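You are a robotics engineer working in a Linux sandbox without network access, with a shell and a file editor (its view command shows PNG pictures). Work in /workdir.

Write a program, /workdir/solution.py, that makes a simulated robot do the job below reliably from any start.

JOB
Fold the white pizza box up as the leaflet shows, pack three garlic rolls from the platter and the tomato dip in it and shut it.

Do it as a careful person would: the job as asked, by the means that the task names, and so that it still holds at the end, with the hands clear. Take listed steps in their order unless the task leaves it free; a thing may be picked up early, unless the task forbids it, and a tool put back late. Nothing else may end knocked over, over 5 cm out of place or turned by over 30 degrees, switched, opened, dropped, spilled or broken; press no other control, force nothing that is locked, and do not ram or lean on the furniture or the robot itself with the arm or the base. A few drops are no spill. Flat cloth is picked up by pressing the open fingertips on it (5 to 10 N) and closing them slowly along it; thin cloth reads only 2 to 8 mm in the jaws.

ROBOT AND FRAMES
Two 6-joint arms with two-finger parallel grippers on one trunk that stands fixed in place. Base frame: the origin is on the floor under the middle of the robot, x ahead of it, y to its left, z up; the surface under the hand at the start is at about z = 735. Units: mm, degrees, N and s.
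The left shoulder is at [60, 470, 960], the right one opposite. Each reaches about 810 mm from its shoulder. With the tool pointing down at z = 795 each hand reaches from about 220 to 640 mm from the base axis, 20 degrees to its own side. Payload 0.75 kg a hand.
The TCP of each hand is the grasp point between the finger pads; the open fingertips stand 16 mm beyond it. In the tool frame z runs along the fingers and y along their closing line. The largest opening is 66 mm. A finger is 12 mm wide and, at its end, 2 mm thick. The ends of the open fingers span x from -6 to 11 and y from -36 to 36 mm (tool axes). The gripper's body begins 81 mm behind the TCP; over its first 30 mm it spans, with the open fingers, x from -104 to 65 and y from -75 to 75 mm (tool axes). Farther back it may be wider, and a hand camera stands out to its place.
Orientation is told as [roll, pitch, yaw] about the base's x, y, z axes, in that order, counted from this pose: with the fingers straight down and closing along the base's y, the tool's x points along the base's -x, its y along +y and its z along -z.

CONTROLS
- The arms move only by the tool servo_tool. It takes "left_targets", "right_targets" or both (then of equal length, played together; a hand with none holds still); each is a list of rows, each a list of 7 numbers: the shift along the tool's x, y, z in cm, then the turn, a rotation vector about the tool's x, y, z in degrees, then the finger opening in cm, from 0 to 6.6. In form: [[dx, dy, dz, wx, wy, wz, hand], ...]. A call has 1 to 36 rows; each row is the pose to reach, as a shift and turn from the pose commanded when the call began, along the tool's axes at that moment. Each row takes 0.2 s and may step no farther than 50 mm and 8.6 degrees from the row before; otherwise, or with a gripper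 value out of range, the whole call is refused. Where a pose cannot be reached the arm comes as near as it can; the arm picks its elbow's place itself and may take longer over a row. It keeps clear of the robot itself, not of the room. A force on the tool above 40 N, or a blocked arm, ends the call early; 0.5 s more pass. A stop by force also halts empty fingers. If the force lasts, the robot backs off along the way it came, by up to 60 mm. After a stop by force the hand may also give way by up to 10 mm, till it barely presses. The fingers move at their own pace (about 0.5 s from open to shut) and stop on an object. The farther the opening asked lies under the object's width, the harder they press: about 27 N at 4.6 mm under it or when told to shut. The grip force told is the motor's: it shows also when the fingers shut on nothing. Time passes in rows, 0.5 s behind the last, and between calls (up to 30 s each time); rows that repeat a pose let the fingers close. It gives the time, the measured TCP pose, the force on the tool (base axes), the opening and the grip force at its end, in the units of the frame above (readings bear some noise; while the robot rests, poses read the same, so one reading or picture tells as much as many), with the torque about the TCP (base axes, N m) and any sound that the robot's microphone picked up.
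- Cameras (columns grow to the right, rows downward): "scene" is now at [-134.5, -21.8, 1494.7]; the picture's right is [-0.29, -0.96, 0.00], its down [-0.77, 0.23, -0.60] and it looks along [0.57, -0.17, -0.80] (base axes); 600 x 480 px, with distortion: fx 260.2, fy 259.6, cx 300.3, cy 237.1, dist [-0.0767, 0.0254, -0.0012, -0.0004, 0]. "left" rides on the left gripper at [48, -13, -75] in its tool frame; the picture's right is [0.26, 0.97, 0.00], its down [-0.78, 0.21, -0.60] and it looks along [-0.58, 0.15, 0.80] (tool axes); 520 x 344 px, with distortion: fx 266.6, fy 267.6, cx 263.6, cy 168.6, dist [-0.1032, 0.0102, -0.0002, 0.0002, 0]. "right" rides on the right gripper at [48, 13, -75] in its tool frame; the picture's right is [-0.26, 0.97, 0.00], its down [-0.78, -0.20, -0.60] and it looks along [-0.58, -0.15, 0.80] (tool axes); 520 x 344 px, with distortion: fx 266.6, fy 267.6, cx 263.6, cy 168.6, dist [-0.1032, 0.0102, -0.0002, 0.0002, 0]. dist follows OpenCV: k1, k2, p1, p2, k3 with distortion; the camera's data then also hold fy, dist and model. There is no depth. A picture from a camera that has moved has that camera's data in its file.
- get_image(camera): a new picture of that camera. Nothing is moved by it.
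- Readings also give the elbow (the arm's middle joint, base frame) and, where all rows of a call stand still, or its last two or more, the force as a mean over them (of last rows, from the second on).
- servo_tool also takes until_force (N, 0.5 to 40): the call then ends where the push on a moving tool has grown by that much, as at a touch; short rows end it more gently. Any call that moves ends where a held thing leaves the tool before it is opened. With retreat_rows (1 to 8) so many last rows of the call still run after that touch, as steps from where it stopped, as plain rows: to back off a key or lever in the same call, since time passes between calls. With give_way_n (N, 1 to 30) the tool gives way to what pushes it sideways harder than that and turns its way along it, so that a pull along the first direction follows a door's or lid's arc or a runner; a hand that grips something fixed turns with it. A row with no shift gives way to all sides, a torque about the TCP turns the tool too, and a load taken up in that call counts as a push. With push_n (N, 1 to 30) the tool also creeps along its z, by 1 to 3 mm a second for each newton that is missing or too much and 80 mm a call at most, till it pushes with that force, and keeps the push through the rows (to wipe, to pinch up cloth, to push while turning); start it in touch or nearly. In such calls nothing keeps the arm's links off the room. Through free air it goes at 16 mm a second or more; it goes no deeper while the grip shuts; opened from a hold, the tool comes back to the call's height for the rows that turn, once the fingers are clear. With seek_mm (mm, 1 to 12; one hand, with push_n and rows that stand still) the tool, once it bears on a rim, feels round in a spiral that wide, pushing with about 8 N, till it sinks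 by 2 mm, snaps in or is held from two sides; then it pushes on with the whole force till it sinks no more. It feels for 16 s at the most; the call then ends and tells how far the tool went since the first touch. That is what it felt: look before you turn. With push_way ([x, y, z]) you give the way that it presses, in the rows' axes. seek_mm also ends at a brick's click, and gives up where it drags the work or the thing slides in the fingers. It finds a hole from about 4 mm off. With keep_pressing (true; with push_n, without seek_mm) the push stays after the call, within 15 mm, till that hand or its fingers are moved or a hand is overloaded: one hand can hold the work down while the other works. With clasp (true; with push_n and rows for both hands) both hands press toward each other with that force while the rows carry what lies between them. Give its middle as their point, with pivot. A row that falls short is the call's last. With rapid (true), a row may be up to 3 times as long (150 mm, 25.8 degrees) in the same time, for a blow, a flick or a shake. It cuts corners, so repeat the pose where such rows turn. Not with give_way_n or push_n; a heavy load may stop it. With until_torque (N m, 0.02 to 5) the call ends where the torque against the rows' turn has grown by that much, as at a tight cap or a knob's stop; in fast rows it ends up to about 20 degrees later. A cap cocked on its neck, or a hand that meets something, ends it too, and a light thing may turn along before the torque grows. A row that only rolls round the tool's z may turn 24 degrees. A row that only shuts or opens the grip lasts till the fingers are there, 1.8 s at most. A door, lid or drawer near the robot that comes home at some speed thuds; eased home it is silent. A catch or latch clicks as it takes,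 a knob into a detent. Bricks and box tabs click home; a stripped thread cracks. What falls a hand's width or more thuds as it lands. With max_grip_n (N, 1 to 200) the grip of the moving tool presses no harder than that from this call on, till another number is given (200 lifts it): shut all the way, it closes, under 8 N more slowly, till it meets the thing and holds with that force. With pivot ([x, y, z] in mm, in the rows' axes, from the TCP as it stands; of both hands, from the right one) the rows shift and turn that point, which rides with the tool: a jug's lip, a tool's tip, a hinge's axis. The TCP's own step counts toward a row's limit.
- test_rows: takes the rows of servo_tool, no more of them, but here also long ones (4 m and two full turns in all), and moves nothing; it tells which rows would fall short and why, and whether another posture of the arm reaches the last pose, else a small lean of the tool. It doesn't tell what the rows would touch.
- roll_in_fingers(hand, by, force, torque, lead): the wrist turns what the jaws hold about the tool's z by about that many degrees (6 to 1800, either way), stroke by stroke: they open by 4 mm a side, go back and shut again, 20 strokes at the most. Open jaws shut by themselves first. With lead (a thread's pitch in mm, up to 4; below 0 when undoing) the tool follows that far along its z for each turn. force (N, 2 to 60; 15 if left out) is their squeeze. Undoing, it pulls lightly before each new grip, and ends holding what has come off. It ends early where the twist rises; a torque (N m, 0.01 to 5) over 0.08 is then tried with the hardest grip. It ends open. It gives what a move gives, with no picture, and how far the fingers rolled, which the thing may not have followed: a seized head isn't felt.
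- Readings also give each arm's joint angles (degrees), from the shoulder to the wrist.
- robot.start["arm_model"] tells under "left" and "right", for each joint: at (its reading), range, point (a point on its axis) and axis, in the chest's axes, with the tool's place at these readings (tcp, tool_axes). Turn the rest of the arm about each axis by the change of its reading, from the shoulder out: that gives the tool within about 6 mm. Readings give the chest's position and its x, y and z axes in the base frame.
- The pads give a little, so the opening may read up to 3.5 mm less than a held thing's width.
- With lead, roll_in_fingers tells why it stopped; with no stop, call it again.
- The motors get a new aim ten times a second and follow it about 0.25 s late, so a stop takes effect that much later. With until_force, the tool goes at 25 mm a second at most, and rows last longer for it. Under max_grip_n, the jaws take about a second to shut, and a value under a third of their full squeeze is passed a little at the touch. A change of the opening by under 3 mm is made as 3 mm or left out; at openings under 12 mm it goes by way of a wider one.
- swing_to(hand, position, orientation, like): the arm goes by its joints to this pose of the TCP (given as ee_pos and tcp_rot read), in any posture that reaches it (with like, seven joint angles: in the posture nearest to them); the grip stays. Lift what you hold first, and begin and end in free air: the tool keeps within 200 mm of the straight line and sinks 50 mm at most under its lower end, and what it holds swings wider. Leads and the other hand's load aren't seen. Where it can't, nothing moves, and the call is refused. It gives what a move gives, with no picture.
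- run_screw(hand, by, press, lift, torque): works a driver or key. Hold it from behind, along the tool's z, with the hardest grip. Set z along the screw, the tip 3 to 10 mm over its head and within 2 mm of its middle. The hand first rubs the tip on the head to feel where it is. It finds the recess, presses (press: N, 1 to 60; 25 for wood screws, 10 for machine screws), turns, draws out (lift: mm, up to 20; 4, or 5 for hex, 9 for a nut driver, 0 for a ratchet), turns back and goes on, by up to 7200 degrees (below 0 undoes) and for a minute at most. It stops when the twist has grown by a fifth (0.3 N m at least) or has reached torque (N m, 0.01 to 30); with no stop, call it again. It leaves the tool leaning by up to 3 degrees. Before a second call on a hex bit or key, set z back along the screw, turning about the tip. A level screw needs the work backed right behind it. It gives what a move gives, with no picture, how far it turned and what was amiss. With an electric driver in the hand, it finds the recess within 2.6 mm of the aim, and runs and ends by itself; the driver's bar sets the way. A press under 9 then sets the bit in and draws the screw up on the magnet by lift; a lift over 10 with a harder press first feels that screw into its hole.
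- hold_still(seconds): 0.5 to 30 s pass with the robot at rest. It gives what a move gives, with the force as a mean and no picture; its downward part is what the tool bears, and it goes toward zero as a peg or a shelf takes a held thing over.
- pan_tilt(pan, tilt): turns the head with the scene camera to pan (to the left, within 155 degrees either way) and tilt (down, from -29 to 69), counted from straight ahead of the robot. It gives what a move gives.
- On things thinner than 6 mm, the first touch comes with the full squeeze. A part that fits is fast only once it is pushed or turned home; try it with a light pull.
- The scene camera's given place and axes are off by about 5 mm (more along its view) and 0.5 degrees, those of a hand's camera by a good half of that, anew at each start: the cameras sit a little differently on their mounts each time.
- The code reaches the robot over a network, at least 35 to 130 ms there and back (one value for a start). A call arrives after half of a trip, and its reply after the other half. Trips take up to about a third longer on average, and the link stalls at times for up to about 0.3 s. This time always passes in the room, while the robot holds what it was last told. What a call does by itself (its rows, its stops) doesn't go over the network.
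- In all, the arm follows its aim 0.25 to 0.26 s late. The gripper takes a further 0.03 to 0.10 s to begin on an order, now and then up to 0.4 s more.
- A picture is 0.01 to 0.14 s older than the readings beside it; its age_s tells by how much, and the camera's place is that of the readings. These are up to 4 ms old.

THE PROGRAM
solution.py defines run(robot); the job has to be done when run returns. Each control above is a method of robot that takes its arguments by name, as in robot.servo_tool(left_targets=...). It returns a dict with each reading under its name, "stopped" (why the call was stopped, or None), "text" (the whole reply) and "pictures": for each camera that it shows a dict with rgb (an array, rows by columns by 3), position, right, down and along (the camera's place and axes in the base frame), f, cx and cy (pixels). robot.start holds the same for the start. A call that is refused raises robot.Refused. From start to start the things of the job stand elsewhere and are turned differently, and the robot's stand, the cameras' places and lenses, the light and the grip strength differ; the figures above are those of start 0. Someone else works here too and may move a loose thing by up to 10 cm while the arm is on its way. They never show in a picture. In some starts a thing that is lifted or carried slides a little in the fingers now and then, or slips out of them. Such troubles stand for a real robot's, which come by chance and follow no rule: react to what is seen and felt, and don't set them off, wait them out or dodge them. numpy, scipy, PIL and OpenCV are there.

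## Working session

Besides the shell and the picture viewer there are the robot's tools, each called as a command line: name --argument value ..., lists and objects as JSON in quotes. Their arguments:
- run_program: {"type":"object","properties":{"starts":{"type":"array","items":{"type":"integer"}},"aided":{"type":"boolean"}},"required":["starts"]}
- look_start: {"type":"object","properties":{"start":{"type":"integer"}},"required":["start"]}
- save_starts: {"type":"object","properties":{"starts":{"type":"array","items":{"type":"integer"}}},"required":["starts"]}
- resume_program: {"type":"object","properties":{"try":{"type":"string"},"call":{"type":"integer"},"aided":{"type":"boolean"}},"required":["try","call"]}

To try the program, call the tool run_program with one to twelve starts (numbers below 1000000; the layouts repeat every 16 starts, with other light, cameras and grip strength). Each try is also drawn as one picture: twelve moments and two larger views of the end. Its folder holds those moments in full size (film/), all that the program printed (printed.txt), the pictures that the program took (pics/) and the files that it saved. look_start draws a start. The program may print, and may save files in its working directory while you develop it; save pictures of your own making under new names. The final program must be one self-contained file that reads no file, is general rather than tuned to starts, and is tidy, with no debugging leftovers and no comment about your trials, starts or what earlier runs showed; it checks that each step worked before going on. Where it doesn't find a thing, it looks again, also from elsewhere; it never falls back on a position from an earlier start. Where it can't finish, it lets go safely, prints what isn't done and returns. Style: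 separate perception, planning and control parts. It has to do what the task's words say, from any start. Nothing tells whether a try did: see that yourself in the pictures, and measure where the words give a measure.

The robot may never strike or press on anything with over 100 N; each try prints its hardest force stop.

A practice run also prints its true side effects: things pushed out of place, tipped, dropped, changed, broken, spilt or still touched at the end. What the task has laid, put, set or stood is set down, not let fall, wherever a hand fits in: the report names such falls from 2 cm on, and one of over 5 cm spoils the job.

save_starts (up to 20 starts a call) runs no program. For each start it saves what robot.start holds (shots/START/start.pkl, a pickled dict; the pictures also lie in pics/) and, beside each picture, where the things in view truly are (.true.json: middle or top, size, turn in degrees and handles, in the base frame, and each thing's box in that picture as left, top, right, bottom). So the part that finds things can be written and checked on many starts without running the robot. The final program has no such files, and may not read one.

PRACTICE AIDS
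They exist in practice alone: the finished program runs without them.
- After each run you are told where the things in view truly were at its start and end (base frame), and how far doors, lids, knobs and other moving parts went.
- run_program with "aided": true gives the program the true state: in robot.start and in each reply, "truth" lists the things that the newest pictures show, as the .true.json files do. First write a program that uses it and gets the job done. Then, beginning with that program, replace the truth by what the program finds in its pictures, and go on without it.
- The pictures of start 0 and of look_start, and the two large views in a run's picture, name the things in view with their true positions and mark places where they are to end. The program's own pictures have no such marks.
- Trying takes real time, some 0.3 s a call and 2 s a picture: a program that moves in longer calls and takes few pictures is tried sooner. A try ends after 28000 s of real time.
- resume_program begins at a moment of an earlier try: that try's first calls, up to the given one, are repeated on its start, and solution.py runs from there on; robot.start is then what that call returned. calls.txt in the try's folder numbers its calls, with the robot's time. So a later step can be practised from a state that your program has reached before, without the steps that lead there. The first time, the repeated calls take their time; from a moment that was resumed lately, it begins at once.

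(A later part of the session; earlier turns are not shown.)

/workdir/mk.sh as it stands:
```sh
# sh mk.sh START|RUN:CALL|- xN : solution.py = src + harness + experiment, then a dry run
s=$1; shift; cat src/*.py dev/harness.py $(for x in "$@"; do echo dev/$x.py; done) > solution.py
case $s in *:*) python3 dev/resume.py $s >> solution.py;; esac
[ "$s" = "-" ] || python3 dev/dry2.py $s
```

```bash
cd /workdir && cat src/h_job.py
```

```text
# ----------------------------------------------------------------------------------------------
# Control: the hands' skills
# ----------------------------------------------------------------------------------------------

class Failed(Exception):
    """A step could not be done."""


class Hands:
    """What all steps share: moving, holding down, looking, and bringing the box to a bench."""

    def __init__(self, robot, start):
        self.motion = Motion(robot, start)
        self.left, self.right = (self.motion.arms[name] for name in HANDS)
        self.tracker = Tracker(robot, self.motion.arms)
        self.play, self.move, self.insist, self.settle = self.motion.play, self.motion.move, self.motion.insist, self.motion.settle

    @property
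    def box(self):
        return self.tracker.box

    def note(self, *words, **more):
        pass

    def rise(self, arm, height, opening=None):
        pose = arm.goal
        eased = [pose.but(force=pose.force / 2), pose.but(force=(0, 0, 0))] * bool(pose.force.any())
        self.insist(arm, [*eased, pose.but(UP * 8, force=(0, 0, 0)), pose.but(UP * height, opening, (0, 0, 0))], step=25)
        self.tracker.expect(None, 4 * len(eased), len(eased))

    def park(self, arm):
        self.insist(arm, [PARKED[arm.name]])

    def press_down(self, arm, pose, force):
        """Hold the work down at `pose`, coming from above."""
        self.move(arm, [pose.but(UP * 90), pose.but(UP * 20)], max_grip_n=200)
        for attempt in range(3):
            if attempt:
                self.insist(arm, [pose.but(UP * 20)], hold=1)
            arm.anchor()
            self.move(arm, [pose, pose.but(force=-UP * force / 2)], step=10, hold=1)
            self.move(arm, [arm.pose.but(opening=pose.opening, force=-UP * force)])
            if arm.force[2] > force / 2:
                break
        self.tracker.expect(None, 3, 1)
        self.note("hold", arm=arm)

    def inspect(self, arm, pose, creases=None, reach=0, otherwise=None):
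        self.insist(arm, [pose], hold=1, swing=8)
        seen = self.tracker.look(arm.name, creases, reach, otherwise)
        self.note("inspect")
        return seen

    def locate(self, y=20.0, creases=None, heading=0.0, pitch=-15.0, otherwise=None, reach=27):
        """Look down on the box with the left hand's camera; failing that from elsewhere, and after a search of the table."""
        for attempt, (turned, height) in enumerate(((0, 150), (-30, 190), (0, 170), (-45, 210))):
            box = self.box
            if attempt == 2:
                self.park(self.left)
                self.tracker.find()
                self.note("find")
                box = self.box
            pose = watching(box.world((0, y, 0)), box.yaw + heading + turned, height, pitch)
            if self.inspect(self.left, pose, creases, reach + 15 * attempt, otherwise):
                return
            self.tracker.expect(None, 10, 3)
        raise Failed("the box is not seen where and as it should be")

    def survey(self, start):
        """Find the blank, and learn each arm's errors from two views of it."""
        for name in HANDS:
            self.tracker.see_fingers(name, start["pictures"][name])
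        self.tracker.expect(Box(*TRAY_BENCH[:2], 22))
        if not self.tracker.find(168, start["pictures"]["scene"]):
            self.play(**{name: [PARKED[name]] for name in HANDS})
            if not self.tracker.find(224):
                raise Failed("the blank was not found")
        self.note("scene")
        for heading, height in ((-50, 190), (-5, 130)):
            if not self.inspect(self.left, watching(self.box.world((0, 70, 0)), self.box.yaw / 2 + heading, height), reach=64):
                self.tracker.expect(None, 10, 3)
                self.locate(70, heading=heading - self.box.yaw / 2)
        self.park(self.left)
        for heading, height in ((20, 170), (65, 110)):
            pose = watching(self.box.world((0, -220, 0)), heading, height, 5)
            if not self.inspect(self.right, pose, reach=72) and self.tracker.find():
                self.inspect(self.right, pose, reach=72)

    def slide(self, bench):
        """Slide the flat blank over the table, one hand pressed on its floor and one on its lid."""
        arms, goal = (self.left, self.right), Box(*bench)

        def hands(at, height=0.0):
            return on_floor(at, height), on_lid(at, height)

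        def together(*stages, **options):
            return self.play(**{name: list(poses) for name, poses in zip(HANDS, zip(*stages))}, **options)

        def dragging(at):
            ways = [b.place - a.place for a, b in zip(hands(self.box), hands(goal))]
            return [pose.but(force=6 * way / max(np.linalg.norm(way), 10) - UP * 16) for pose, way in zip(hands(at), ways)]

        for _ in range(5):
            if is_at(self.box, bench, 10):
                break
            together([pose.but(opening=WIDE) for pose in hands(self.box, 100)], hold=1)
            seen = [self.tracker.look(name, reach=36) for name in HANDS]
            self.note("over blank")
            if not any(seen):
                self.park(self.right)
                self.tracker.expect(None, 40, 10)
                self.locate(40, heading=-40)
                continue
            at = aim = self.box
            together(hands(at, 20))
            for arm in arms:
                arm.anchor()
            together(hands(at), [pose.but(force=-UP * 16) for pose in hands(at)], step=10, hold=1)
            spots = [at.local(arm.pose.tip()) for arm in arms]
            for _ in range(4):
                last, aim = aim, Box(aim.x + goal.x - at.x, aim.y + goal.y - at.y, aim.yaw + goal.yaw - at.yaw)
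                count = max(a.steps_to(b, 7, 2.5) for a, b in zip(hands(last), hands(aim)))
                went = together(*(dragging(each) for each in [last, *between(last, aim, count)]), hold=1)
                at = box_under(spots, [arm.pose.tip() for arm in arms])
                self.note("dragged %.0f %.0f %.0f" % (at.x, at.y, at.yaw))
                self.note("dragged", arm=self.right)
                if not went or is_at(at, bench, 6) or max(np.linalg.norm(arm.force) for arm in arms) > 34:
                    break
            stands = [arm.pose.but(opening=40) for arm in arms]
            together(stands, [pose.but(UP * 100) for pose in stands])
            self.tracker.expect(at, 12, 6)
            self.park(self.right)
            self.locate(40, heading=-40)
        self.park(self.right)
        if not is_at(self.box, bench, 30):
            raise Failed("the blank could not be slid within reach")

    def carry(self, bench):
        """Take the tray by its near side wall and draw it to a bench."""
        arm = self.left
        for _ in range(4):
            self.locate(-20, pitch=-10)
            box = self.box
            if is_at(box, bench, 16):
                return
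            goal = Box(*bench, box.angles)
            self.move(arm, [astride_side(box, 46, 110), astride_side(box, 46, 50)], swing=8)
            self.settle(arm, astride_side(box, 46, 42), 2.0, 1)
            self.move(arm, [astride_side(box, opening) for opening in (46, 20, 0)], step=14, hold=3, max_grip_n=200)
            self.note("pinch")
            way = [box, *between(box, goal, astride_side(box, 0).steps_to(astride_side(goal, 0), 16, 4))]
            if not self.move(arm, [astride_side(at, 0, 6) for at in way] + [astride_side(goal, 0, -2)], hold=1, carrying=True):
                goal = min(way, key=lambda at: np.linalg.norm(astride_side(at, 0).place - arm.pose.place))
            self.note("carried")
            self.insist(arm, [astride_side(goal, *row) for row in ((20, 0), (46, 0), (46, 50), (WIDE, 110))], step=20)
            self.tracker.expect(goal, 8, 3)
        raise Failed("the box could not be brought within reach")

    def let_go(self):
        for arm in (self.left, self.right):
            self.move(arm, [arm.goal.but(opening=WIDE, force=(0, 0, 0))], hold=2)
            self.rise(arm, max(TABLE + 200 - arm.goal.tip()[2], 10))


class Folder(Hands):
    """The folds. A crease springs back by a good third, so each is bent well past where it is to stay."""

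    def stroke(self, name):
        """Bend a crease further with one hand: one fingertip holds the parent down, the other takes the free edge.
        Gives whether the edge stayed in the grip."""
        arm, angle = self.left, self.box.angles[name]
        crease = Crease(self.box, name)
        reach = crease.length * cos_sin(angle)[0] + CARD / 2 * cos_sin(angle)[1]
        inset = 6.0 if name == "inner" else min(WIDE - reach - 5, 12)
        wide = min(WIDE, reach + inset + 9)
        level = -np.degrees(CARD / wide) if angle < 12 else 0.0
        low, closing = crease.length * cos_sin(angle)[1] + 12, angle > 24 and "wing" not in name
        self.move(arm, [crease.pose(inset, level, wide, low + 4)], step=15)
        self.settle(arm, crease.pose(inset, level, wide, low), 2.0, 1)
        arm.anchor()
        press = 23.0
        self.move(arm, [crease.pose(inset, level, wide, height, -UP * force)
                        for height, force in ((16, 0), (6, 0), (0, 0), (0, 7), (0, press))], step=8, hold=1)
        self.note("down", crease, inset)
        crease.stand_at(arm.pose.tip(crease.inner), inset)

        def hold(lean, opening, squeeze=0.0, pull=2.0, share=1.0):
            force = -UP * press * share - crease.out * pull
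            least = crease.upright_at(inset, lean) - 2 if closing and squeeze else 0
            return crease.pose(inset, lean, opening, 0, force).but(opening=max(opening - squeeze, least))

        def pressing(poses, **options):
            nonlocal press
            went = self.move(arm, poses, **options)
            press = float(np.clip(press + 0.7 * (27 - np.linalg.norm(arm.force)), 14, 32)) if went else 20.0
            return went

        def lift(leans, swing):
            for lean in leans:
                went = pressing([hold(lean, arm.reading.opening, 14)], swing=swing)
                self.note("lean %d p%d" % (lean, press), crease, inset)
                if not went or arm.grip < 3.5:
                    break
            return lean

        pressing([hold(level, reach + inset, 14, 0)], hold=4, max_grip_n=9 if angle < 3 else 13)
        self.note("squeeze", crease, inset)
        if name == "inner":
            pressing([hold(level + 2, arm.reading.opening, 14)], swing=1, hold=1, max_grip_n=12)
            lean = lift(np.linspace(0, 36 - angle, 4)[1:], 1.8)
        elif angle < 3:
            pressing([hold(level + 2, arm.reading.opening, 14)], swing=1, hold=1, max_grip_n=15)
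            lean = lift((12, 20, 28), 1.5)
        else:
            lean = lift((18, 36, 52), 3)
        held, reached, shut = arm.grip >= 3.5, angle + lean + 3, crease.upright_at(inset, lean)
        if closing and not self.motion.stopped and arm.reading.opening > shut + 3:
            pressing([hold(lean, opening) for opening in np.linspace(arm.reading.opening, shut, 8)[1:]], hold=2)
            self.note("close", crease, inset)
            reached = 97 if arm.reading.opening < shut + 6 else reached
        easing = zip(np.linspace(arm.reading.opening, WIDE, 7), np.linspace(0.8, 0.4, 7))
        self.insist(arm, [hold(lean, opening, pull=0, share=share) for opening, share in easing], step=20)
        self.insist(arm, [hold(0, WIDE, pull=0, share=0.3), crease.pose(inset, 0, WIDE, 25), crease.pose(inset, 0, WIDE, 70)], step=20)
        self.tracker.expect(self.box.but({name: max(angle, set_after(reached))}), 8, 2)
        return held

    def keep_near(self, within):
        """Strokes make the box creep: bring it back to its bench where it has strayed."""
        locked = self.box.angles["front"] > 80
        if not is_at(self.box, LID_BENCH if locked else TRAY_BENCH, within):
            self.rise(self.left, 50)
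            self.carry(LID_BENCH) if locked else self.slide(TRAY_BENCH)

    def ease_up(self, name, goal):
        """Work a flat panel up, stroke by stroke, till it stays at `goal` or more."""
        held = True
        for _ in range(8):
            if self.box.angles[name] >= max(goal, 0 if held else 11):
                self.rise(self.left, 40)
                return
            self.keep_near(40)
            crease = Crease(self.box, name)
            if np.linalg.norm(self.left.goal.tip() - crease.pose(6, 0, WIDE, 70).tip()) > 25:
                self.move(self.left, [crease.pose(6, 0, WIDE, 110), crease.pose(6, 0, WIDE, 60)], hold=1, swing=8)
                self.tracker.look("left")
                self.note("hover " + name)
            held = self.stroke(name)
            seen = self.tracker.look("left", {name: 12}, 20)
            self.note("set")
            if not seen:
                self.rise(self.left, 50)
                self.locate(0.7 * PANELS[name].hinge[1], {name: 15}, -50, -5)
        raise Failed(f"the {name} would not bend")

    def press_over(self, name):
        """Push a side wall or a wing that has been eased up right over, so that it springs back to upright."""
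        arm, box = self.left, self.box
        start, side = box.angles[name], "side" in name
        first = outside_of(box, name, start, gap=14 if side else 11)
        self.insist(arm, [arm.goal.but(UP * max(TABLE + 115 - arm.goal.tip()[2], 0)), first.but(UP * (TABLE + 115 - first.tip()[2])),
                          first.but(UP * 25)], swing=8, hold=1)
        self.settle(arm, first, 2.0, 1)
        if np.linalg.norm(first.tip() - arm.pose.tip()) > 14:
            self.rise(arm, 60)
            return
        self.move(arm, [outside_of(box, name, angle, 5) for angle in np.linspace(start, 140, 15)], step=8, swing=4)
        self.note("push")
        stages = ((152, 15), (161, 21), (164, 24)) if side else ((152, 6), (161, 8), (165, 10), (168, 10), (171, 11))
        for angle, force in stages:
            self.move(arm, [outside_of(box, name, angle, force)], step=6, hold=1)
            self.note("press")
            if np.linalg.norm(arm.force) > (28 if side else 12):
                break
        self.move(arm, [arm.goal] * (1 if side else 8))
        back = [outside_of(box, name, angle, force * (1.0 if side else 0.4))
                for angle, force in ((154, 12), (145, 6), (130, 3), (115, 2), (100, 1), (88, 0))]
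        clear = outside_of(box, name, 88, gap=6)
        self.insist(arm, [*back, clear, clear.but(UP * 70)], step=12)
        ears = {ear: -42 for ear, panel in PANELS.items() if panel.parent == name}
        self.tracker.expect(box.but({name: 89 if side else 98, **ears}), 4, 1.5)

    def stand_up(self, names, eased, upright, hold_at, view):
        """Fold two side walls or two wings upright."""
        ears = {ear: 12 for ear, panel in PANELS.items() if panel.parent in names}
        for attempt in range(4):
            for name in names:
                if self.box.angles[name] < eased - 4:
                    self.ease_up(name, eased)
< truncated lines 291-362 >
...ist(arm, back, step=14)
        self.rise(arm, 50)
        self.tracker.expect(self.box.but({"front": 50, "top": 47, "inner": self.box.angles["inner"] + 4}), 2, 1)

    def roll_inner_wall(self):
        arm, path = self.left, roll_path(self.box)
        self.move(arm, [path[0].but(UP * 50), path[0].but(UP * 12)])
        self.settle(arm, path[0], 2.0, 2)
        for pose in path[1:]:
            self.move(arm, [pose], step=8, swing=4, max_grip_n=200)
            self.note("roll")

    def pinch_home(self):
        """Pinch the foot of the double wall shut. Then grip so lightly that the inner wall can slide, and draw its
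        tabs down into their slots."""
        arm, box = self.left, self.box
        for height in (0, -3, -5):
            for thickness, opening in ((26, 26), (21, 19), (16, 10), (11, 0), (10, 0)):
                self.move(arm, [astride_front(box, thickness, opening, height)], step=12, hold=3, max_grip_n=200)
                self.note("shut")
            if arm.reading.opening < 11:
                break
        for force in (0, 5, 10, 14):
            self.move(arm, [arm.goal.but(opening=0, force=-UP * force)], hold=4, max_grip_n=4)
            self.note("sink")
        self.insist(arm, [astride_front(box, 10, 30)], hold=2, max_grip_n=200)
        self.rise(arm, 110, WIDE)

    def fold_front(self):
        creases, home = {"front": 18, "top": 15, "inner": 10}, {"front": 90, "top": 91, "inner": 89}
        heard = self.motion.clicks
        self.locate(110, {"inner": 6}, -20, -20)
        self.press_down(self.right, from_behind(self.box, -47), 26)
        self.tracker.look("left")
        for _ in range(6):
            if self.box.angles["top"] < 25:
                self.scoop_front()
                self.locate(100, creases, -20, -20, reach=0)
                continue
            if self.box.angles["front"] < 80:
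                self.roll_inner_wall()
            else:
                self.move(self.left, [astride_front(self.box, 26, 30, height) for height in (110, 65)], hold=1)
            self.pinch_home()
            self.press_down(self.left, on_front_wall(self.box), 28)
            self.rise(self.left, 70, WIDE)
            if self.motion.clicks >= heard + 2:
                break
            self.tracker.expect(self.box.but({"front": 52, "top": 52, "inner": 58}), 2, 1)
            self.locate(80, {name: 6 for name in creases}, -20, -25, home, reach=0)
        else:
            raise Failed("the tabs of the inner wall did not click in")
        self.rise(self.right, 110)
        self.park(self.right)
        self.tracker.expect(self.box.but({**home, **{name: 90 for name in PANELS if "side" in name or "front ear" in name}}), 3, 1)

    def raise_back(self):
        """Lift the lid by its flap, get under it, and push it up till the back wall stands; it sinks back part way."""
        arm = self.right
        for _ in range(3):
            self.press_down(self.left, on_front_wall(self.box), 22)
            if self.box.angles["back"] < 11:
                self.lift_lid()
            box, away = self.box, -self.box.axes[:, 1]

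            def under(back, lid, lean, gap, force=0.0):
                return behind_lid(box, back, lid, 141, lean, gap, force, WIDE)

            first = under(12, 0, 52, 14)
            self.move(arm, [first.but(away * 50 + UP * 110), first.but(away * 50 + UP * 10), first])
            self.note("under", arm=arm)
            self.move(arm, [under(*row, 1.5) for row in ((20, 4, 52, 10), (35, 8, 53, 6), (50, 9, 55, 2), (62, 10, 58, 0),
                                                        (75, 10, 61, 0), (88, 11, 64, 0), (90, 17, 64, 0))], step=14, hold=8)
            self.note("up", arm=arm)
            down = [under(*row) for row in ((75, 10, 61, 0), (60, 9, 58, 0), (45, 5, 55, 6), (34, 0, 52, 14))]
            self.insist(arm, [*down, down[-1].but(away * 80 + UP * 20)], step=22)
            self.rise(self.left, 90, WIDE)
            self.tracker.expect(box.but({"back": 37, "flap": box.angles["flap"] - 7}), 4, 2)
            self.park(arm)
            self.locate(-90, {"back": 14, "flap": 8}, -40, -5)
            if self.box.angles["back"] > 24:
                return
        raise Failed("the back wall would not rise")

    def lift_lid(self):
        arm = self.right
        self.move(arm, [astride_flap(self.box, 0, 46, height) for height in (120, 50)], hold=1)
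        self.tracker.look("right")
        self.note("over flap", arm=arm)
        box = self.box
        self.settle(arm, astride_flap(box, 0, 46, 38), 2.0, 1)
        self.move(arm, [astride_flap(box, 0, opening) for opening in (46, 20, 0)], step=14, hold=3, max_grip_n=12)
        self.note("pinch", arm=arm)
        if self.move(arm, [astride_flap(box, raised, 0) for raised in np.linspace(0, 60, 16)], hold=3, carrying=True):
            self.note("lifted", arm=arm)
            self.move(arm, [astride_flap(box, raised, 0) for raised in np.linspace(54, 19, 8)], carrying=True)
        held = arm.goal
        self.insist(arm, [held.but(opening=30), held.but(opening=46), held.but(-held.axes[:, 2] * 50, 46)], max_grip_n=200)
        self.note("let", arm=arm)

    def lower_lid(self):
        """Push the lid over till its wings are in, and leave it to the left hand."""
        left, right, box = self.left, self.right, self.box
        ahead = box.axes[:, 1]
        self.press_down(left, on_front_wall(box), 22)
        approach, over, low = lowering_path(box)
        self.move(right, approach, max_grip_n=200)
        self.note("behind", arm=right)
        self.move(right, over, step=12, hold=1)
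        self.note("over", arm=right)
        held = left.goal.but(force=(0, 0, 0))
        self.insist(left, [held.but(force=-UP * 8), held, held.but(ahead * 40 + UP * 12), held.but(ahead * 90 + UP * 60, WIDE)], step=20)
        self.move(right, [low], step=8, hold=1)
        self.note("low", arm=right)
        flap = box.angles["flap"]
        above = astride_flap_crease(box, 29, flap, gap=6)
        self.move(left, [above.but(UP * 70 + ahead * 30), above.but(UP * 30)])
        self.settle(left, above.but(UP * 20), 1.5, 1)
        self.move(left, [above, astride_flap_crease(box, 24, flap, gap=4)], step=8, hold=1)
        self.note("astride")

    def tuck_flap(self):
        """With the right hand as a stop behind the box, fold the flap in behind the front wall and press the lid flush."""
        left, right, box = self.left, self.right, self.box
        ahead, stop = box.axes[:, 1], behind_back_wall(box)
        self.move(right, [right.goal.but(UP * 12 - ahead * 10, force=(0, 0, 0)), stop.but(UP * 35 - ahead * 20), stop.but(-ahead * 12)], step=14)
        self.settle(right, stop, 1.0, 1)
        self.note("stop", arm=right)
        self.move(left, [astride_flap_crease(box, 24, flap, push=max(flap - 50, 0) / 20)
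                         for flap in np.linspace(box.angles["flap"], 113, 13)[1:]], step=6, swing=4, hold=1, max_grip_n=200)
        self.note("flap")
        for ajar in (18, 12):
            self.move(left, [astride_flap_crease(box, ajar, 113, push=3)], step=6, hold=1)
            self.note("tuck")
        rear = left.goal.tip(-1)
        self.move(left, [Pose.at_tip(rear, leaning(box, lean), opening, -1, -UP * 2) for lean, opening in ((16, 54), (6, 58))], step=6, swing=4)
        self.note("open")
        self.move(left, [on_shut_lid(box, 16, 2), on_shut_lid(box, 8, 3)], step=6, swing=4, until_force=14)
        self.note("press")
        if not self.motion.stopped:
            self.move(left, [on_shut_lid(box, 0, 8)], step=4, hold=10)
        self.note("press")
        self.rise(left, 100, WIDE)
        self.insist(right, [stop.but(UP * 20 - ahead * 30), stop.but(UP * 130 - ahead * 90)], step=20)
        self.park(right)

    def shut(self):
        for _ in range(3):
            self.lower_lid()
            self.tuck_flap()
            self.tracker.expect(self.box.but({"back": 89, "lid": 91, "flap": 89}), 4, 2)
            self.locate(0, {"lid": 5, "back": 3}, -40, -10, {"lid": 58, "flap": 55})
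            if self.box.angles["back"] + self.box.angles["lid"] > 174:
                return
        raise Failed("the lid would not stay shut")


class Packer(Folder):
    """The packing."""

    def inventory(self):
        """From above the box: the food in it, in its frame, and the food elsewhere within reach."""
        arm = self.right
        self.insist(arm, [over_slot(self.box, (20, 0, 150), 14, 150, WIDE)], hold=1, swing=8, max_grip_n=200)
        if not self.tracker.look("right", reach=18):
            self.park(arm)
            self.carry(PACK_BENCH)
            self.park(self.left)
        self.note("over box", arm=arm)
        view, box = self.tracker.view("scene"), self.box
        inside = {food: [box.local(place) for place in find_food(view, food, box.world((0, 0, 0)), 66, CARD)] for food in (ROLL, DIP)}
        return inside, {food: self.loose(view, food, vec(500, -250), 330) for food in (ROLL, DIP)}

    def loose(self, view, food, centre, reach):
        """The food of a kind that a view shows outside the box and within the right arm's reach."""
        def outside(place):
            x, y, _ = self.box.local(place)
            return (abs(x) > 95 or not -150 < y < 95) and 200 < np.linalg.norm((place - SHOULDER["right"])[:2]) < 760 and place[0] > 215
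        return [place for place in find_food(view, food, centre, reach) if outside(place)]

    def sweep(self, food):
        """Search the table with the right hand's camera."""
        for x, y in ((420, -250), (600, -250), (580, -430), (380, -430), (560, -60)):
            point = vec(x, y, TABLE)
            way = point - SHOULDER["right"]
            self.insist(self.right, [watching(point, np.degrees(np.arctan2(way[1], way[0])), 230, -10)], hold=1, swing=8)
            found = self.loose(self.tracker.view("right"), food, point, 180)
            if found:
                return found
        raise Failed(f"no further {food.name} was found")

    def pick(self, food, place):
        """Close in on a piece of food, picture by picture, and take it gently. Gives where it stood, or None."""
        arm = self.right
        self.move(arm, [over_food(place, 170, WIDE)], swing=8)
        height = 110
        for _ in range(5):
            self.move(arm, [over_food(place, height, WIDE)], hold=1)
            view = self.tracker.view("right")
            found = self.loose(view, food, place, 130)
            if not found:
                if height == 110:
                    return None
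                height = 110
                continue
            nearest = min(found, key=lambda other: np.linalg.norm(other - place))
            ground = ground_under(view, nearest)
            pixel = view.project(nearest + UP * food.height)
            nearest = view.at_height(pixel, TABLE + ground + food.height)[0] - UP * food.height
            moved, place = np.linalg.norm(nearest - place), nearest
            self.note("food %s moved %.0f" % (place.round(), moved), arm=arm)
            if height < 110 and moved < 14:
                break
            height = 45 if moved < 40 else 110
        else:
            return None
        self.settle(arm, over_food(place, 30, WIDE), 1.5, 2)
        self.move(arm, [over_food(place, 0, WIDE)], step=10, hold=1)
        self.move(arm, [over_food(place, 0, 0)], hold=6, max_grip_n=3)
        self.note("grip", arm=arm)
        if 30 < arm.reading.opening < 54 and self.move(arm, [over_food(place, 72, 0)], step=18, carrying=True):
            return place
        self.insist(arm, [arm.goal.but(opening=WIDE)], hold=2)
        return None

    def put(self, slot, pitch):
        """Set the food that the right hand holds down in the box."""
        arm = self.right
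        if self.move(arm, [over_slot(self.box, slot, pitch, 76, 0)], step=22, hold=1, carrying=True) and arm.reading.opening > 25:
            seen = self.tracker.look("right", reach=18) or self.tracker.look("scene", reach=18) or self.tracker.find()
            self.note("over slot", arm=arm)
            box = self.box
            if seen:
                self.settle(arm, over_slot(box, slot, pitch, 60, 0), 1.5, 2)
            self.move(arm, [over_slot(box, slot, pitch, -1, 0)], step=8, hold=1, carrying=True)
            self.note("down", arm=arm)
        released = arm.goal.but(UP, max(arm.reading.opening, 40) + 8)
        self.insist(arm, [released] * 3 + [released.but(UP * 60), released.but(UP * 100, WIDE)], step=15)
        self.tracker.expect(None, 4, 2)

    def pack(self):
        self.park(self.left)
        missed = []
        for _ in range(12):
            inside, outside = self.inventory()
            self.note("inside %s outside %s" % ([np.round(p[:2]).tolist() for f in inside for p in inside[f]], [len(outside[f]) for f in outside]))
            food = ROLL if len(inside[ROLL]) < 3 else None if inside[DIP] else DIP
            if food is None:
                self.park(self.right)
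                return
            places = [place for place in outside[food] if all(np.linalg.norm(place - other) > 20 for other in missed)] or self.sweep(food)
            guess = max(places[:3 - len(inside[ROLL])] or places[:1], key=lambda place: place[0])
            place = self.pick(food, guess)
            if place is None:
                missed.append(guess)
                self.rise(self.right, 90)
            else:
                pitch = pitch_for(place)
                self.put(free_slot(inside[ROLL] + inside[DIP]), max(pitch - 16, min(pitch + 8, 12)))
        raise Failed("the food could not all be packed")


# ----------------------------------------------------------------------------------------------
# The job
# ----------------------------------------------------------------------------------------------

def steps_of(worker, start):
    return [("find the blank", lambda: worker.survey(start)),
            ("slide it within reach", lambda: worker.slide(TRAY_BENCH)),
            ("fold the sides up", worker.fold_sides),
            ("fold the ears in", worker.fold_ears),
            ("fold the front wall and lock the inner wall", worker.fold_front),
            ("crease the wings and the flap", lambda: (worker.carry(LID_BENCH), worker.fold_wings_and_flap())),
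            ("raise the back wall and the lid", lambda: (worker.carry(SHUT_BENCH), worker.raise_back())),
            ("pack the rolls and the dip", lambda: (worker.carry(PACK_BENCH), worker.pack())),
            ("shut the lid", lambda: (worker.carry(SHUT_BENCH), worker.shut()))]


def run(robot):
    worker = Packer(robot, robot.start)
    steps = steps_of(worker, robot.start)
    for index, (_, step) in enumerate(steps):
        try:
            step()
        except (Failed, robot.Refused) as problem:
            worker.let_go()
            print(f"Stopped: {problem}. Not done: {'; '.join(name for name, _ in steps[index:])}.")
            return
    print("The box is folded, packed and shut.")
```

```bash
cd /workdir && sed -n 285,368p src/h_job.py; cat src/c_wares.py
```

```text
        """Fold two side walls or two wings upright."""
        ears = {ear: 12 for ear, panel in PANELS.items() if panel.parent in names}
        for attempt in range(4):
            for name in names:
                if self.box.angles[name] < eased - 4:
                    self.ease_up(name, eased)
            todo = [name for name in names[::-1] if self.box.angles[name] < upright]
            if not todo:
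                return
            self.keep_near(20 if attempt else 32)
            self.locate(hold_at / 2, None, *view)
            self.press_down(self.right, from_behind(self.box, hold_at), 25)
            self.tracker.look("left")
            for name in todo:
                self.press_over(name)
            self.rise(self.right, 110)
            self.park(self.right)
            self.locate(PANELS[names[0]].hinge[1], {**{name: 25 for name in todo}, **ears}, view[0] / 2, -27)
        if min(self.box.angles[name] for name in names) < 80:
            raise Failed(f"the {names[0]} and the {names[1]} would not stay up")

    def fold_sides(self):
        self.stand_up(("near side", "far side"), 37, 87, -50, (-50, -5))

    def fold_wings_and_flap(self):
        self.stand_up(("near wing", "far wing"), 27, 88, -308, (-70, 10))
        self.ease_up("flap", 44)

    def turn_ear(self, name, square):
        """Take an ear between the fingers and turn it well past square. On the way back, push its side wall to the angle `square`."""
        arm, box = self.left, self.box
        side, start = PANELS[name].parent, box.angles[name]
        stand = box.angles[side] - 4

        def at(*values, **more):
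            return astride_ear(box, name, *values, **more)

        self.move(arm, [at(start, 46, 90, stand), at(start, 46, 45, stand)], swing=8)
        self.settle(arm, at(start, 46, 38, stand), 2.0, 1)
        self.move(arm, [at(start, 46, 0, stand), at(start, 25), at(start, 4)], step=12, hold=2, max_grip_n=200)
        self.note("fork")
        if start < 78:
            self.move(arm, [at(angle, 4, lead=angle / 20) for angle in np.linspace(start, 166, 29)[1:]], swing=8.2, hold=6)
            self.note("ear")
            self.move(arm, [at(angle, 4, lead=(angle - 90) / 9) for angle in np.linspace(159, 90, 11)], swing=8.2)
        self.move(arm, [at(90, 0)] * 3 + [at(90, 0, stand=square - short) for short in (7, 3, 0, 0)], swing=8.2)
        self.note("square")
        self.insist(arm, [at(90, 26, stand=square - 2)] * 2 + [at(88, 26, 50, 90), at(88, WIDE, 70)], swing=8.2)
        self.tracker.expect(box.but({name: 86, side: 89}), 4, 2)

    def fold_ears(self):
        """The inner wall is eased first: once the ears are in, the hand has no room to start it. It will only
        roll over if neither side leans out, which lifts its ear into the way, and not both lean in."""
        self.ease_up("inner", 7)
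        self.press_down(self.right, on_lid(self.box, y=-266), 24)
        self.locate(pitch=-25)
        for name, least, most in (("far back ear", 0, 99), ("near back ear", 0, 99), ("near front ear", 85.5, 99), ("far front ear", 85.5, 90.8)):
            side, square = PANELS[name].parent, 96.0
            for _ in range(4):
                self.turn_ear(name, square)
                self.locate(PANELS[name].hinge[1] / 2, {name: 45, side: 4}, pitch=-25)
                if self.box.angles[name] >= 78 and least < self.box.angles[side] < most:
                    break
                square = np.clip(square + 88.5 - self.box.angles[side], 90, 103)
            if self.box.angles[name] < 70:
                raise Failed(f"the {name} would not stay in")
        self.rise(self.right, 90)

    def scoop_front(self):
        arm = self.left
        entry, over, back = scoop_path(self.box)
        self.move(arm, [entry[0].but(UP * 70), entry[0].but(UP * 12)])
        self.settle(arm, entry[0], 1.5, 2)
        for pose in entry[1:] + over:
            if not self.move(arm, [pose], step=6, swing=4) or np.linalg.norm(arm.force) > 22:
                break
            self.note("scoop")
        self.insist(arm, back, step=14)
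        self.rise(arm, 50)
        self.tracker.expect(self.box.but({"front": 50, "top": 47, "inner": self.box.angles["inner"] + 4}), 2, 1)

    def roll_inner_wall(self):
        arm, path = self.left, roll_path(self.box)
        self.move(arm, [path[0].but(UP * 50), path[0].but(UP * 12)])


# ----------------------------------------------------------------------------------------------
# Perception: the food
# ----------------------------------------------------------------------------------------------

PLATTER = 12.0


class Food:
    """A kind of round food: the mix of red, green and blue that sets it off, and the height and radius of what shows."""

    def __init__(self, name, mix, height, radius, contrast):
        self.name, self.mix, self.height, self.radius, self.contrast = name, np.float32(mix), height, radius, contrast


ROLL = Food("garlic roll", (0.3, 0.7, -1), 14.0, 23.0, 0.085)
DIP = Food("tomato dip", (1, -1.5, 0.5), 26.0, 18.0, 0.16)


def find_food(view, food, centre, reach, ground=PLATTER, step=2.0):
    """Where such food stands within `reach` of `centre`, if it stands `ground` above the table; the clearest first."""
    margin = food.radius + 14
    line = np.arange(-reach - margin, reach + margin + 0.1, step)
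    grid = np.stack(np.meshgrid(centre[0] + line, centre[1] + line, [TABLE + ground + food.height], indexing="ij"), -1)[:, :, 0]
    pixels = view.project(grid)
    image = cv2.GaussianBlur(view.rgb, (0, 0), 0.7)
    everything = image[::4, ::4].reshape(-1, 3)
    bright = everything[everything.mean(1) > np.percentile(everything.mean(1), 55)]
    wood = np.percentile(bright @ food.mix / bright.mean(1), 75)
    colours = sample(image, pixels) / np.median(bright.mean(1))
    tint = colours @ food.mix
    span = np.arange(-int(margin / step), int(margin / step) + 1) * step
    radius, sector = np.hypot(span, span[:, None]), (np.arctan2(span, span[:, None]) * 4 / np.pi).round() % 8

    def mean(values, mask):
        return cv2.filter2D(values, -1, (mask / mask.sum()).astype(np.float32))

    disc = mean(tint, radius < food.radius)
    ring = np.sort([mean(tint, (np.abs(radius - food.radius - 6.5) < 3.5) & (sector == k)) for k in range(8)], axis=0)
    weakest = np.min([mean(tint, (radius < food.radius - 4) & (sector // 2 == k)) for k in range(4)], axis=0)
    score = (disc - ring.mean(0)) * view.holds(pixels, 4)
    good = (score == cv2.dilate(score, np.ones((15, 15)))) & (score > food.contrast) & (weakest - ring[5] > food.contrast / 3)
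    good &= disc > (wood + 0.12) * mean(colours.mean(2), radius < food.radius)
    good &= np.abs(grid[..., :2] - centre[:2]).max(-1) <= reach
    return list(grid[good][np.argsort(-score[good])] - UP * food.height)


def ground_under(view, place):
    """Whether a piece of food stands on the dark platter or on the table: the height of that."""
    angles = np.arange(0, 360, 10)
    circle = np.c_[(*cos_sin(angles), 0 * angles)]
    near, far = (sample(view.rgb, view.project(place + circle * radius)).sum(1) for radius in (37, 90))
    return PLATTER if np.percentile(near, 60) < 0.75 * np.percentile(far, 75) else 0.0
```

```bash
cd /workdir && cat src/g_arm.py; sh mk.sh 4 dryall 2>&1 | grep -v table | tail -20; cat dev/harness.py
```

```text
# ----------------------------------------------------------------------------------------------
# Control: the soft arms
# ----------------------------------------------------------------------------------------------

JOINTS = [0, 1, 3, 4, 5, 6]
COMPLIANCE = vec(0.5, 0.2, 0.35, 0.8, 0.7, 3.0)      # degrees that each joint gives to a newton metre
SAG = vec(0.0, 1.85, 1.8, 3.5, 3.5, 0.0)             # degrees that it sinks for a metre of lever
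LAG = vec(0.27, 0.68, 0.5, 0.22, 0.26, 0.3)          # degrees that friction keeps it behind its aim


class Chain:
    """The kinematics of one arm."""

    def __init__(self, model, chest):
        self.zero, self.range = np.array(model["at"])[JOINTS], np.array(model["range"])[JOINTS]
        self.points = np.array(model["point"])[JOINTS] + chest
        self.axes = np.array([unit(axis) for axis in np.array(model["axis"])[JOINTS]])
        self.tcp = np.array(model["tcp"]) + chest
        self.tool = Rotation.from_matrix(np.array(model["tool_axes"]).T).as_matrix()
        self.shoulder = self.points[1]

    def forward(self, joints):
        """The tool's place and axes, and a point on each joint's axis with that axis."""
        rotation, shift, points, axes = np.eye(3), np.zeros(3), [], []
        for point, axis, angle in zip(self.points, self.axes, joints - self.zero):
            points.append(rotation @ point + shift)
            axes.append(rotation @ axis)
            step = turn(axis * angle)
            shift, rotation = shift + rotation @ (point - step @ point), rotation @ step
        return rotation @ self.tcp + shift, rotation @ self.tool, np.array(points), np.array(axes)

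    def jacobian(self, joints):
        place, axes, points, directions = self.forward(joints)
        return place, axes, np.r_[np.cross(directions, place - points).T, directions.T]

    def inverse(self, place, axes, joints, margin=0.0):
        """The joint angles near `joints` for a pose, and by how much they miss it. Out of reach, the tool leans."""
        weights = vec(1, 1, 1, 40, 40, 40)
        low, high = self.range[:, 0] + margin * vec(1, 1, 4, 1, 1, 1), self.range[:, 1] - margin
        for _ in range(50):
            now, now_axes, jacobian = self.jacobian(joints)
            miss = np.r_[place - now, np.radians(turn_of(axes @ now_axes.T))] * weights
            jacobian = jacobian * weights[:, None]
            for _ in range(2):
                change = np.linalg.solve(jacobian.T @ jacobian + 20 * np.eye(6), jacobian.T @ miss)
                jacobian = jacobian * ~((joints <= low) & (change < 0) | (joints >= high) & (change > 0))
            change *= min(1.0, 0.25 / max(np.abs(change).max(), 1e-9))
            before, joints = joints, np.clip(joints + np.degrees(change), low, high)
            if np.abs(joints - before).max() < 0.003:
                break
        return joints, np.linalg.norm(miss)

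    def give(self, joints, force, torque=(0, 0, 0)):
        """How far the joints stand from their aim under their own weight and a load on the tool."""
        _, _, jacobian = self.jacobian(joints)
        return SAG * (jacobian[:3].T @ -UP) / 1000 + COMPLIANCE * (jacobian.T @ np.r_[np.asarray(force) / 1000, torque])


class Arm:
    """One arm: its readings, how far its hand truly lies from them, and the aim that it was last given."""

    def __init__(self, name, start):
        self.name = name
        self.chain = Chain(start["arm_model"][name], np.array(start["chest position"]))
        self.offsets, self.shift = np.zeros(6), np.zeros(3)
        self.lag = np.zeros(6)
        self.read(start)
        self.recover_aim(self.reading.opening, False)

    def read(self, reply):
        self.reading = Pose(reply[self.name + "_ee_pos"], tool_axes(reply[self.name + "_tcp_rot"]), reply[self.name + "_gripper_width"])
        self.joints = self.chain.inverse(self.reading.place, self.reading.axes, np.array(reply[self.name + "_joint angles"])[JOINTS])[0]
        self.force, self.torque = np.array(reply[self.name + "_force"]), np.array(reply[self.name + "_wrist_torque"])
        self.grip = reply[self.name + "_grip_force"]

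    @property
    def pose(self):
        """Where the hand truly is."""
        return self.pose_at(self.joints, self.reading.opening)

    def pose_at(self, joints, opening, force=(0, 0, 0)):
        place, axes, _, _ = self.chain.forward(joints + self.offsets)
        return Pose(place + self.shift, axes, opening, force)

    def joints_for(self, pose, near=None):
        joints, miss = self.chain.inverse(pose.place - self.shift, pose.axes, (self.joints if near is None else near) + self.offsets, 3.0)
        return joints - self.offsets, miss

    def calibrate(self, offsets, shift):
        joints = self.joints_for(self.goal)[0]
        self.offsets, self.shift = offsets.copy(), shift.copy()
        self.goal = self.pose_at(joints, self.goal.opening, self.goal.force)

    def aims(self, path):
        """The poses to command so that the soft arm passes through `path`."""
        joints, aims = self.joints_for(self.goal)[0], []
        for pose in path:
            before, joints = joints, self.joints_for(pose, joints)[0]
            if pose.force[2] > -8:
                self.lag = np.clip(self.lag + 5 * (joints - before), -LAG, LAG)
            place, axes, _, _ = self.chain.forward(joints - self.chain.give(joints, -pose.force) + self.lag + self.trim)
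            aims.append(Pose(place, axes, pose.opening))
        return aims

    def rows(self, aims):
        start = self.aim
        return [[*map(float, start.axes.T @ (aim.place - start.place) / 10), *map(float, turn_of(start.axes.T @ aim.axes)),
                 float(np.clip(aim.opening, 0, WIDE)) / 10] for aim in aims]

    def recover_aim(self, opening, let_go):
        """After a call that ended off its last row: reckon the aim from the readings."""
        joints = self.joints if let_go else self.joints - self.chain.give(self.joints, self.force, self.torque) + self.lag
        self.trim = np.zeros(6)
        self.aim = Pose(*self.chain.forward(joints)[:2], opening)
        self.goal = self.pose.but(opening=opening)

    def miss(self):
        """How far the fingertips stand from their goal."""
        return self.goal.tip() - self.pose.tip()

    def anchor(self):
        """In free air: go on from where the hand has got to, and take what it has missed into the coming aims."""
        due = self.joints - self.chain.give(self.joints, np.zeros(3)) + self.lag
        reckoned = Pose(*self.chain.forward(due)[:2], self.aim.opening)
        if reckoned.steps_to(self.aim, 28, 5) > 1:
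            self.aim = reckoned
        self.trim = np.clip(self.chain.inverse(self.aim.place, self.aim.axes, self.joints)[0] - due, -2.5, 2.5)
        self.goal = self.pose.but(opening=self.goal.opening)


class Motion:
    """Plays paths of true poses on the robot."""

    def __init__(self, robot, start):
        self.robot = robot
        self.arms = {name: Arm(name, start) for name in HANDS}
        self.stopped, self.clicks = None, 0

    def take(self, reply):
        for arm in self.arms.values():
            arm.read(reply)
        self.stopped = reply["stopped"]
        self.clicks += "".join(re.findall("heard: (.*)", reply["text"])).count("click")

    def play(self, step=30.0, swing=6.5, hold=0, left=None, right=None, carrying=False, **options):
        """Move one hand or both through their poses. Gives whether they got through."""
        paths = {}
        for name, poses in (("left", left), ("right", right)):
            if poses:
                paths[name] = []
                for a, b in zip([self.arms[name].goal, *poses], poses):
                    count = a.steps_to(b, step, swing)
                    paths[name] += [a.towards(b, (i + 1) / count) for i in range(count)]
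                paths[name] += [poses[-1]] * hold
        while paths:
            plans = {name: self.eased(self.arms[name], path) for name, path in paths.items()}
            length = min(max(map(len, plans.values())), 36)
            parts = {name: (plan + plan[-1:] * length)[:length] for name, plan in plans.items()}
            reply = self.robot.servo_tool(**{name + "_targets": self.arms[name].rows([aim for _, aim in part])
                                             for name, part in parts.items()}, **options)
            self.take(reply)
            stop = self.stopped or ""
            for name, part in parts.items():
                self.arms[name].goal, self.arms[name].aim = part[-1]
            if stop or "out of reach" in reply["text"]:
                self.recover(parts, "measured one" in stop)
                if carrying or "left the tool" not in stop:
                    self.stopped = stop or "out of reach"
                    return False
                length = min(int(re.search(r"row (\d+)", stop + " row 36").group(1)), length)
                plans = {name: plan + plan[-1:] * (length + 1 - len(plan)) for name, plan in plans.items()}
            paths = {name: [pose for pose, _ in plan[length:]] for name, plan in plans.items() if plan[length:]}
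        return True

    def recover(self, moved, let_go):
        """After a stop. If the robot has dropped its aims, a hand that was at rest gets its own again."""
        resting = [(arm, arm.goal) for name, arm in self.arms.items() if name not in moved and let_go]
        for _ in range(4):
            for name, arm in self.arms.items():
                if name in moved or let_go:
                    arm.recover_aim(arm.aim.opening, let_go)
            if not resting:
                return
            arm, goal = resting[0]
            plan = self.eased(arm, [goal])
            self.take(self.robot.servo_tool(**{arm.name + "_targets": arm.rows([aim for _, aim in plan])}))
            arm.goal, arm.aim = plan[-1]
            if "measured one" not in (self.stopped or ""):
                return
        for arm in self.arms.values():
            arm.recover_aim(arm.aim.opening, True)

    @staticmethod
    def eased(arm, path):
        """Pairs of pose and aim, with further rows wherever the aims lie too far apart."""
        plan, last = [], arm.aim
        for pose, aim in zip(path, arm.aims(path)):
            count = last.steps_to(aim, 48, 8.3)
            plan += [(pose, last.towards(aim, (i + 1) / count)) for i in range(count)]
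            last = aim
        return plan

    def move(self, arm, poses, **options):
        return self.play(**{arm.name: poses}, **options)

    def insist(self, arm, poses, **options):
        """As `move`, for a way out of touch: after a stop, go on to the last pose."""
        return any(self.move(arm, part, **options) for part in (poses, poses[-1:], poses[-1:]))

    def settle(self, arm, pose, within=1.5, tries=3):
        """Go to a pose in free air, and correct till the fingertips stand there."""
        for _ in range(tries):
            arm.anchor()
            if np.linalg.norm(pose.tip() - arm.pose.tip()) < within:
                break
            if not self.move(arm, [pose], step=15):
                return False
        return True
  !! 30 [('stroke', 1409), ('pressing', 1397)] {'left platform': 10}
Traceback (most recent call last):
  File "solution.py", line 1940, in run
    try: f(D)
         ~^^^
  File "solution.py", line 1967, in run
    do_steps(D); print([l for l in LOG if l[:2]=='##' or 'FAIL' in l],file=sys.stderr)
    ~~~~~~~~^^^
  File "solution.py", line 1949, in do_steps
    try: step()
         ~~~~^^
  File "solution.py", line 1606, in fold_front
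    self.pinch_home()
    ~~~~~~~~~~~~~~~^^
TypeError: run.<locals>.pinched() missing 1 required positional argument: 'locked'
dry ok 206 calls


# ---------------- development harness (not part of the final program) ----------------
import pickle, sys, time
LOG=[]
def say(*a): LOG.append(' '.join(map(str,a)))
np.set_printoptions(precision=1, suppress=True, linewidth=220)
TRUE={'right side':'near side','left side':'far side','right front ear':'near front ear','left front ear':'far front ear','right back ear':'near back ear','left back ear':'far back ear','front wall':'front','wall top':'top','inner wall':'inner','back wall':'back','lid':'lid','right lid wing':'near wing','left lid wing':'far wing','lid flap':'flap'}
ABBR={'near side':'Sn','far side':'Sf','near front ear':'Efn','far front ear':'Eff','near back ear':'Ebn','far back ear':'Ebf','front':'F','top':'T','inner':'I','back':'B','lid':'L','near wing':'Wn','far wing':'Wf','flap':'P','floor':'_'}
def true_box(things,old=None):
    b=old.copy() if old else Box(0,0,0); b.z=getattr(old,'z',0); b.tilt=getattr(old,'tilt',0); b.fresh=set()
    for t in things or []:
        if t['name']=='white pizza box': b.x,b.y,b.yaw=*t['centre'][:2],wrap(t['yaw']+180); b.z=t['centre'][2]-736; b.tilt=t['tilt']
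        elif t['name'][16:] in TRUE: b.angles[TRUE[t['name'][16:]]]=t['now']; b.fresh.add(TRUE[t['name'][16:]])
    return b
def fmt(b,only=None):
    return '(%.0f,%.0f,%.0f%s) '%(b.x,b.y,b.yaw,' z%d t%d'%(b.z,b.tilt) if getattr(b,'z',0)>1 or getattr(b,'tilt',0)>1 else '')+' '.join('%s%s%.0f'%(ABBR[k],'=' if k in getattr(b,'fresh',[k]) else '~',v) for k,v in b.angles.items() if abs(v)>1.5 and (only is None or k in only))
class Logged:
    def __init__(s,robot):
        s._r=robot; s.start=robot.start; s.Refused=robot.Refused; s.log=[]; s.snap=None; s.snaps={}; s.n=RESUME['n'] if 'RESUME' in globals() else 0; s.truth=true_box(robot.start.get('truth')); s.time=robot.start.get('time',0)
        s.log.append(('start',{},robot.start,None))
    def __getattr__(s,name):
        f=getattr(s._r,name)
        def call(**k):
            if s.snap: s.snaps[s.n]=s.snap()
            r=f(**k); s.n+=name!='test_rows'; s.truth=true_box(r.get('truth'),s.truth); s.time=r.get('time',s.time)
            fr=sys._getframe(1); st=[]
            while fr and len(st)<7:
                st.append('%s:%d'%(fr.f_code.co_name,fr.f_lineno)); fr=fr.f_back
            st=[x for x in st if x.split(':')[0] not in('play','move','<lambda>')][:4]
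            s.log.append((name,k,r,st))
            if r.get('stopped') and 'as was asked' not in r['stopped']: say('   STOP',s.n,st[:2],r['stopped'][11:80])
            for l in r.get('text','').split('\n'):
                if 'out of reach' in l: say('   SHORT',s.n,st[:3],l[:5],l[55:140])
                if 'heard' in l: say('   SOUND',s.n,l[:80])
            return r
        return call
    def save(s): pickle.dump(s.log,open('out.pkl','wb'))
class Dev(Packer):
    """prints estimate against truth; with aid=True wrong angles are put right from the truth"""
    aid=False; only=None
    def __init__(s,robot):
        s.R=Logged(robot); st=dict(robot.start); s.dry=st.get('dry'); s.fits=[]
        if 'RESUME' in globals(): st['arm_model']=RESUME['model']
        Packer.__init__(s,s.R,st); s.start=st; take=s.tracker.take; T=s.tracker
        s.R.snap=lambda: dict(state=T.state.tolist(),doubt=T.doubt.tolist(),angles={k:float(v) for k,v in T.angles.items()},
            arms={h:[[x.tolist() for x in (q.place,q.axes,np.array(q.opening),q.force)] for q in (a.aim,a.goal)]+[a.lag.tolist(),a.trim.tolist()] for h,a in s.motion.arms.items()})
        if 'RESUME' in globals():
            T.state,T.doubt,T.angles=np.array(RESUME['state']),np.array(RESUME['doubt']),dict(RESUME['angles'])
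            for h,a in s.motion.arms.items():
                q=T.state[T.PART[h]]; a.calibrate(q[:6],q[6:9])
                if 'arms' in RESUME: q=RESUME['arms'][h]; a.aim,a.goal,a.lag,a.trim=Pose(*q[0]),Pose(*q[1]),np.array(q[2]),np.array(q[3])
        def logged_take(view,fit):
            before=s.tracker.box; e0=view.error.copy(); ok=take(view,fit) if not s.dry else True
            s.fits.append((s.R.n,view.place,view.axes,view.pivot,e0,fit.error,(before.x,before.y,before.yaw,before.angles),(fit.box.x,fit.box.y,fit.box.yaw,fit.box.angles),fit.count,fit.share,ok)); s.new=True
            return ok
        s.tracker.take=logged_take; s.new=False; s.events=[]; s.inner=False
        def watch(name):
            f=getattr(T,name)
            def call(*a,**k):
                if s.inner: return f(*a,**k)
                s.inner=True; b=T.box; i=len(s.R.log)
                try: out=f(*a,**k)
                finally: s.inner=False
                if name=='expect':
                    q=a[0] if a else None
                    a=(None if q is None or (q.x,q.y,q.yaw)==(b.x,b.y,b.yaw) else (q.x,q.y,q.yaw), {} if q is None else {n:v for n,v in q.angles.items() if v!=b.angles[n]},*a[1:])
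                s.events.append((name,[None if isinstance(x,dict) and 'rgb' in x else x for x in a],k,i,len(s.R.log),s.R.n))
                return out
            setattr(T,name,call)
        for name in ('expect','look','find','see_fingers'): watch(name)
        if s.dry: s.tracker.look=lambda *a,**k: True; s.tracker.find=lambda *a,**k: True
    def note(s,tag,crease=None,inset=0,arm=None):
        arm=arm or s.left; t=s.R.truth; b=s.box; line='%3d %3.0fs %s'%(s.R.n,s.R.time,tag)
        if s.new:
            s.new=False; f=s.fits[-1]; line+=' fit %d %.2f%s d(%.0f,%.0f,%.0f)'%(f[8],f[9],'' if f[10] else ' REJECTED',b.x-t.x,b.y-t.y,b.yaw-t.yaw)
            for k,v in t.angles.items():
                if k in t.fresh and abs(v-b.angles[k])>6: line+=' !%s=%.0f'%(ABBR[k],b.angles[k])
        else:
            A=t.axes.T; p=t.local(arm.pose.tip(crease.inner if crease else 0))
            line+=' tip %s F %s T %s g %.0f/%.0f'%(p.round().astype(int),(A@arm.force).round().astype(int),(A@arm.torque).round(1),arm.reading.opening,arm.grip)
        say(line,'|',fmt(t,s.only))
    def save(s):
        open('log.txt','w').write('\n'.join(LOG)+'\n'); print(LOG[-1] if LOG else '')
        s.R.snaps[s.R.n]=s.R.snap(); s.R.save(); pickle.dump(dict(events=s.events,snaps=s.R.snaps,first=RESUME['n'] if 'RESUME' in globals() else 0,fits=s.fits,state=s.tracker.state,doubt=s.tracker.doubt),open('fits.pkl','wb'))
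def guarded(f):
    def run(robot):
        D=Dev(robot)
        try: f(D)
        except Exception:
            import traceback; traceback.print_exc(file=sys.stdout if not D.dry else sys.stderr)
        finally: D.save()
    return run
ONLY=[[],[],['far side','near side','far front ear'],[k for k in PANELS if 'side' in k or k.endswith(' ear') or k=='inner'],['front','top','inner','far side','near side','far front ear','near front ear'],['flap','far wing','near wing'],['back','lid','flap'],['back'],['back','lid','flap','far wing','near wing']]
def do_steps(D,first=0,last=9):
    for i,(name,step) in list(enumerate(steps_of(D,D.start)))[first:last]:
        D.only=ONLY[i]; say('## %d %s n=%d t=%.0f'%(i,name,D.R.n,D.R.time))
        try: step()
        except (Failed,D.R.Refused) as e:
            D.only=None; D.let_go(); D.note('FAILED %s: %s'%(name,e)); return
    D.only=None; D.R.get_image(camera='scene'); D.note('DONE')
```

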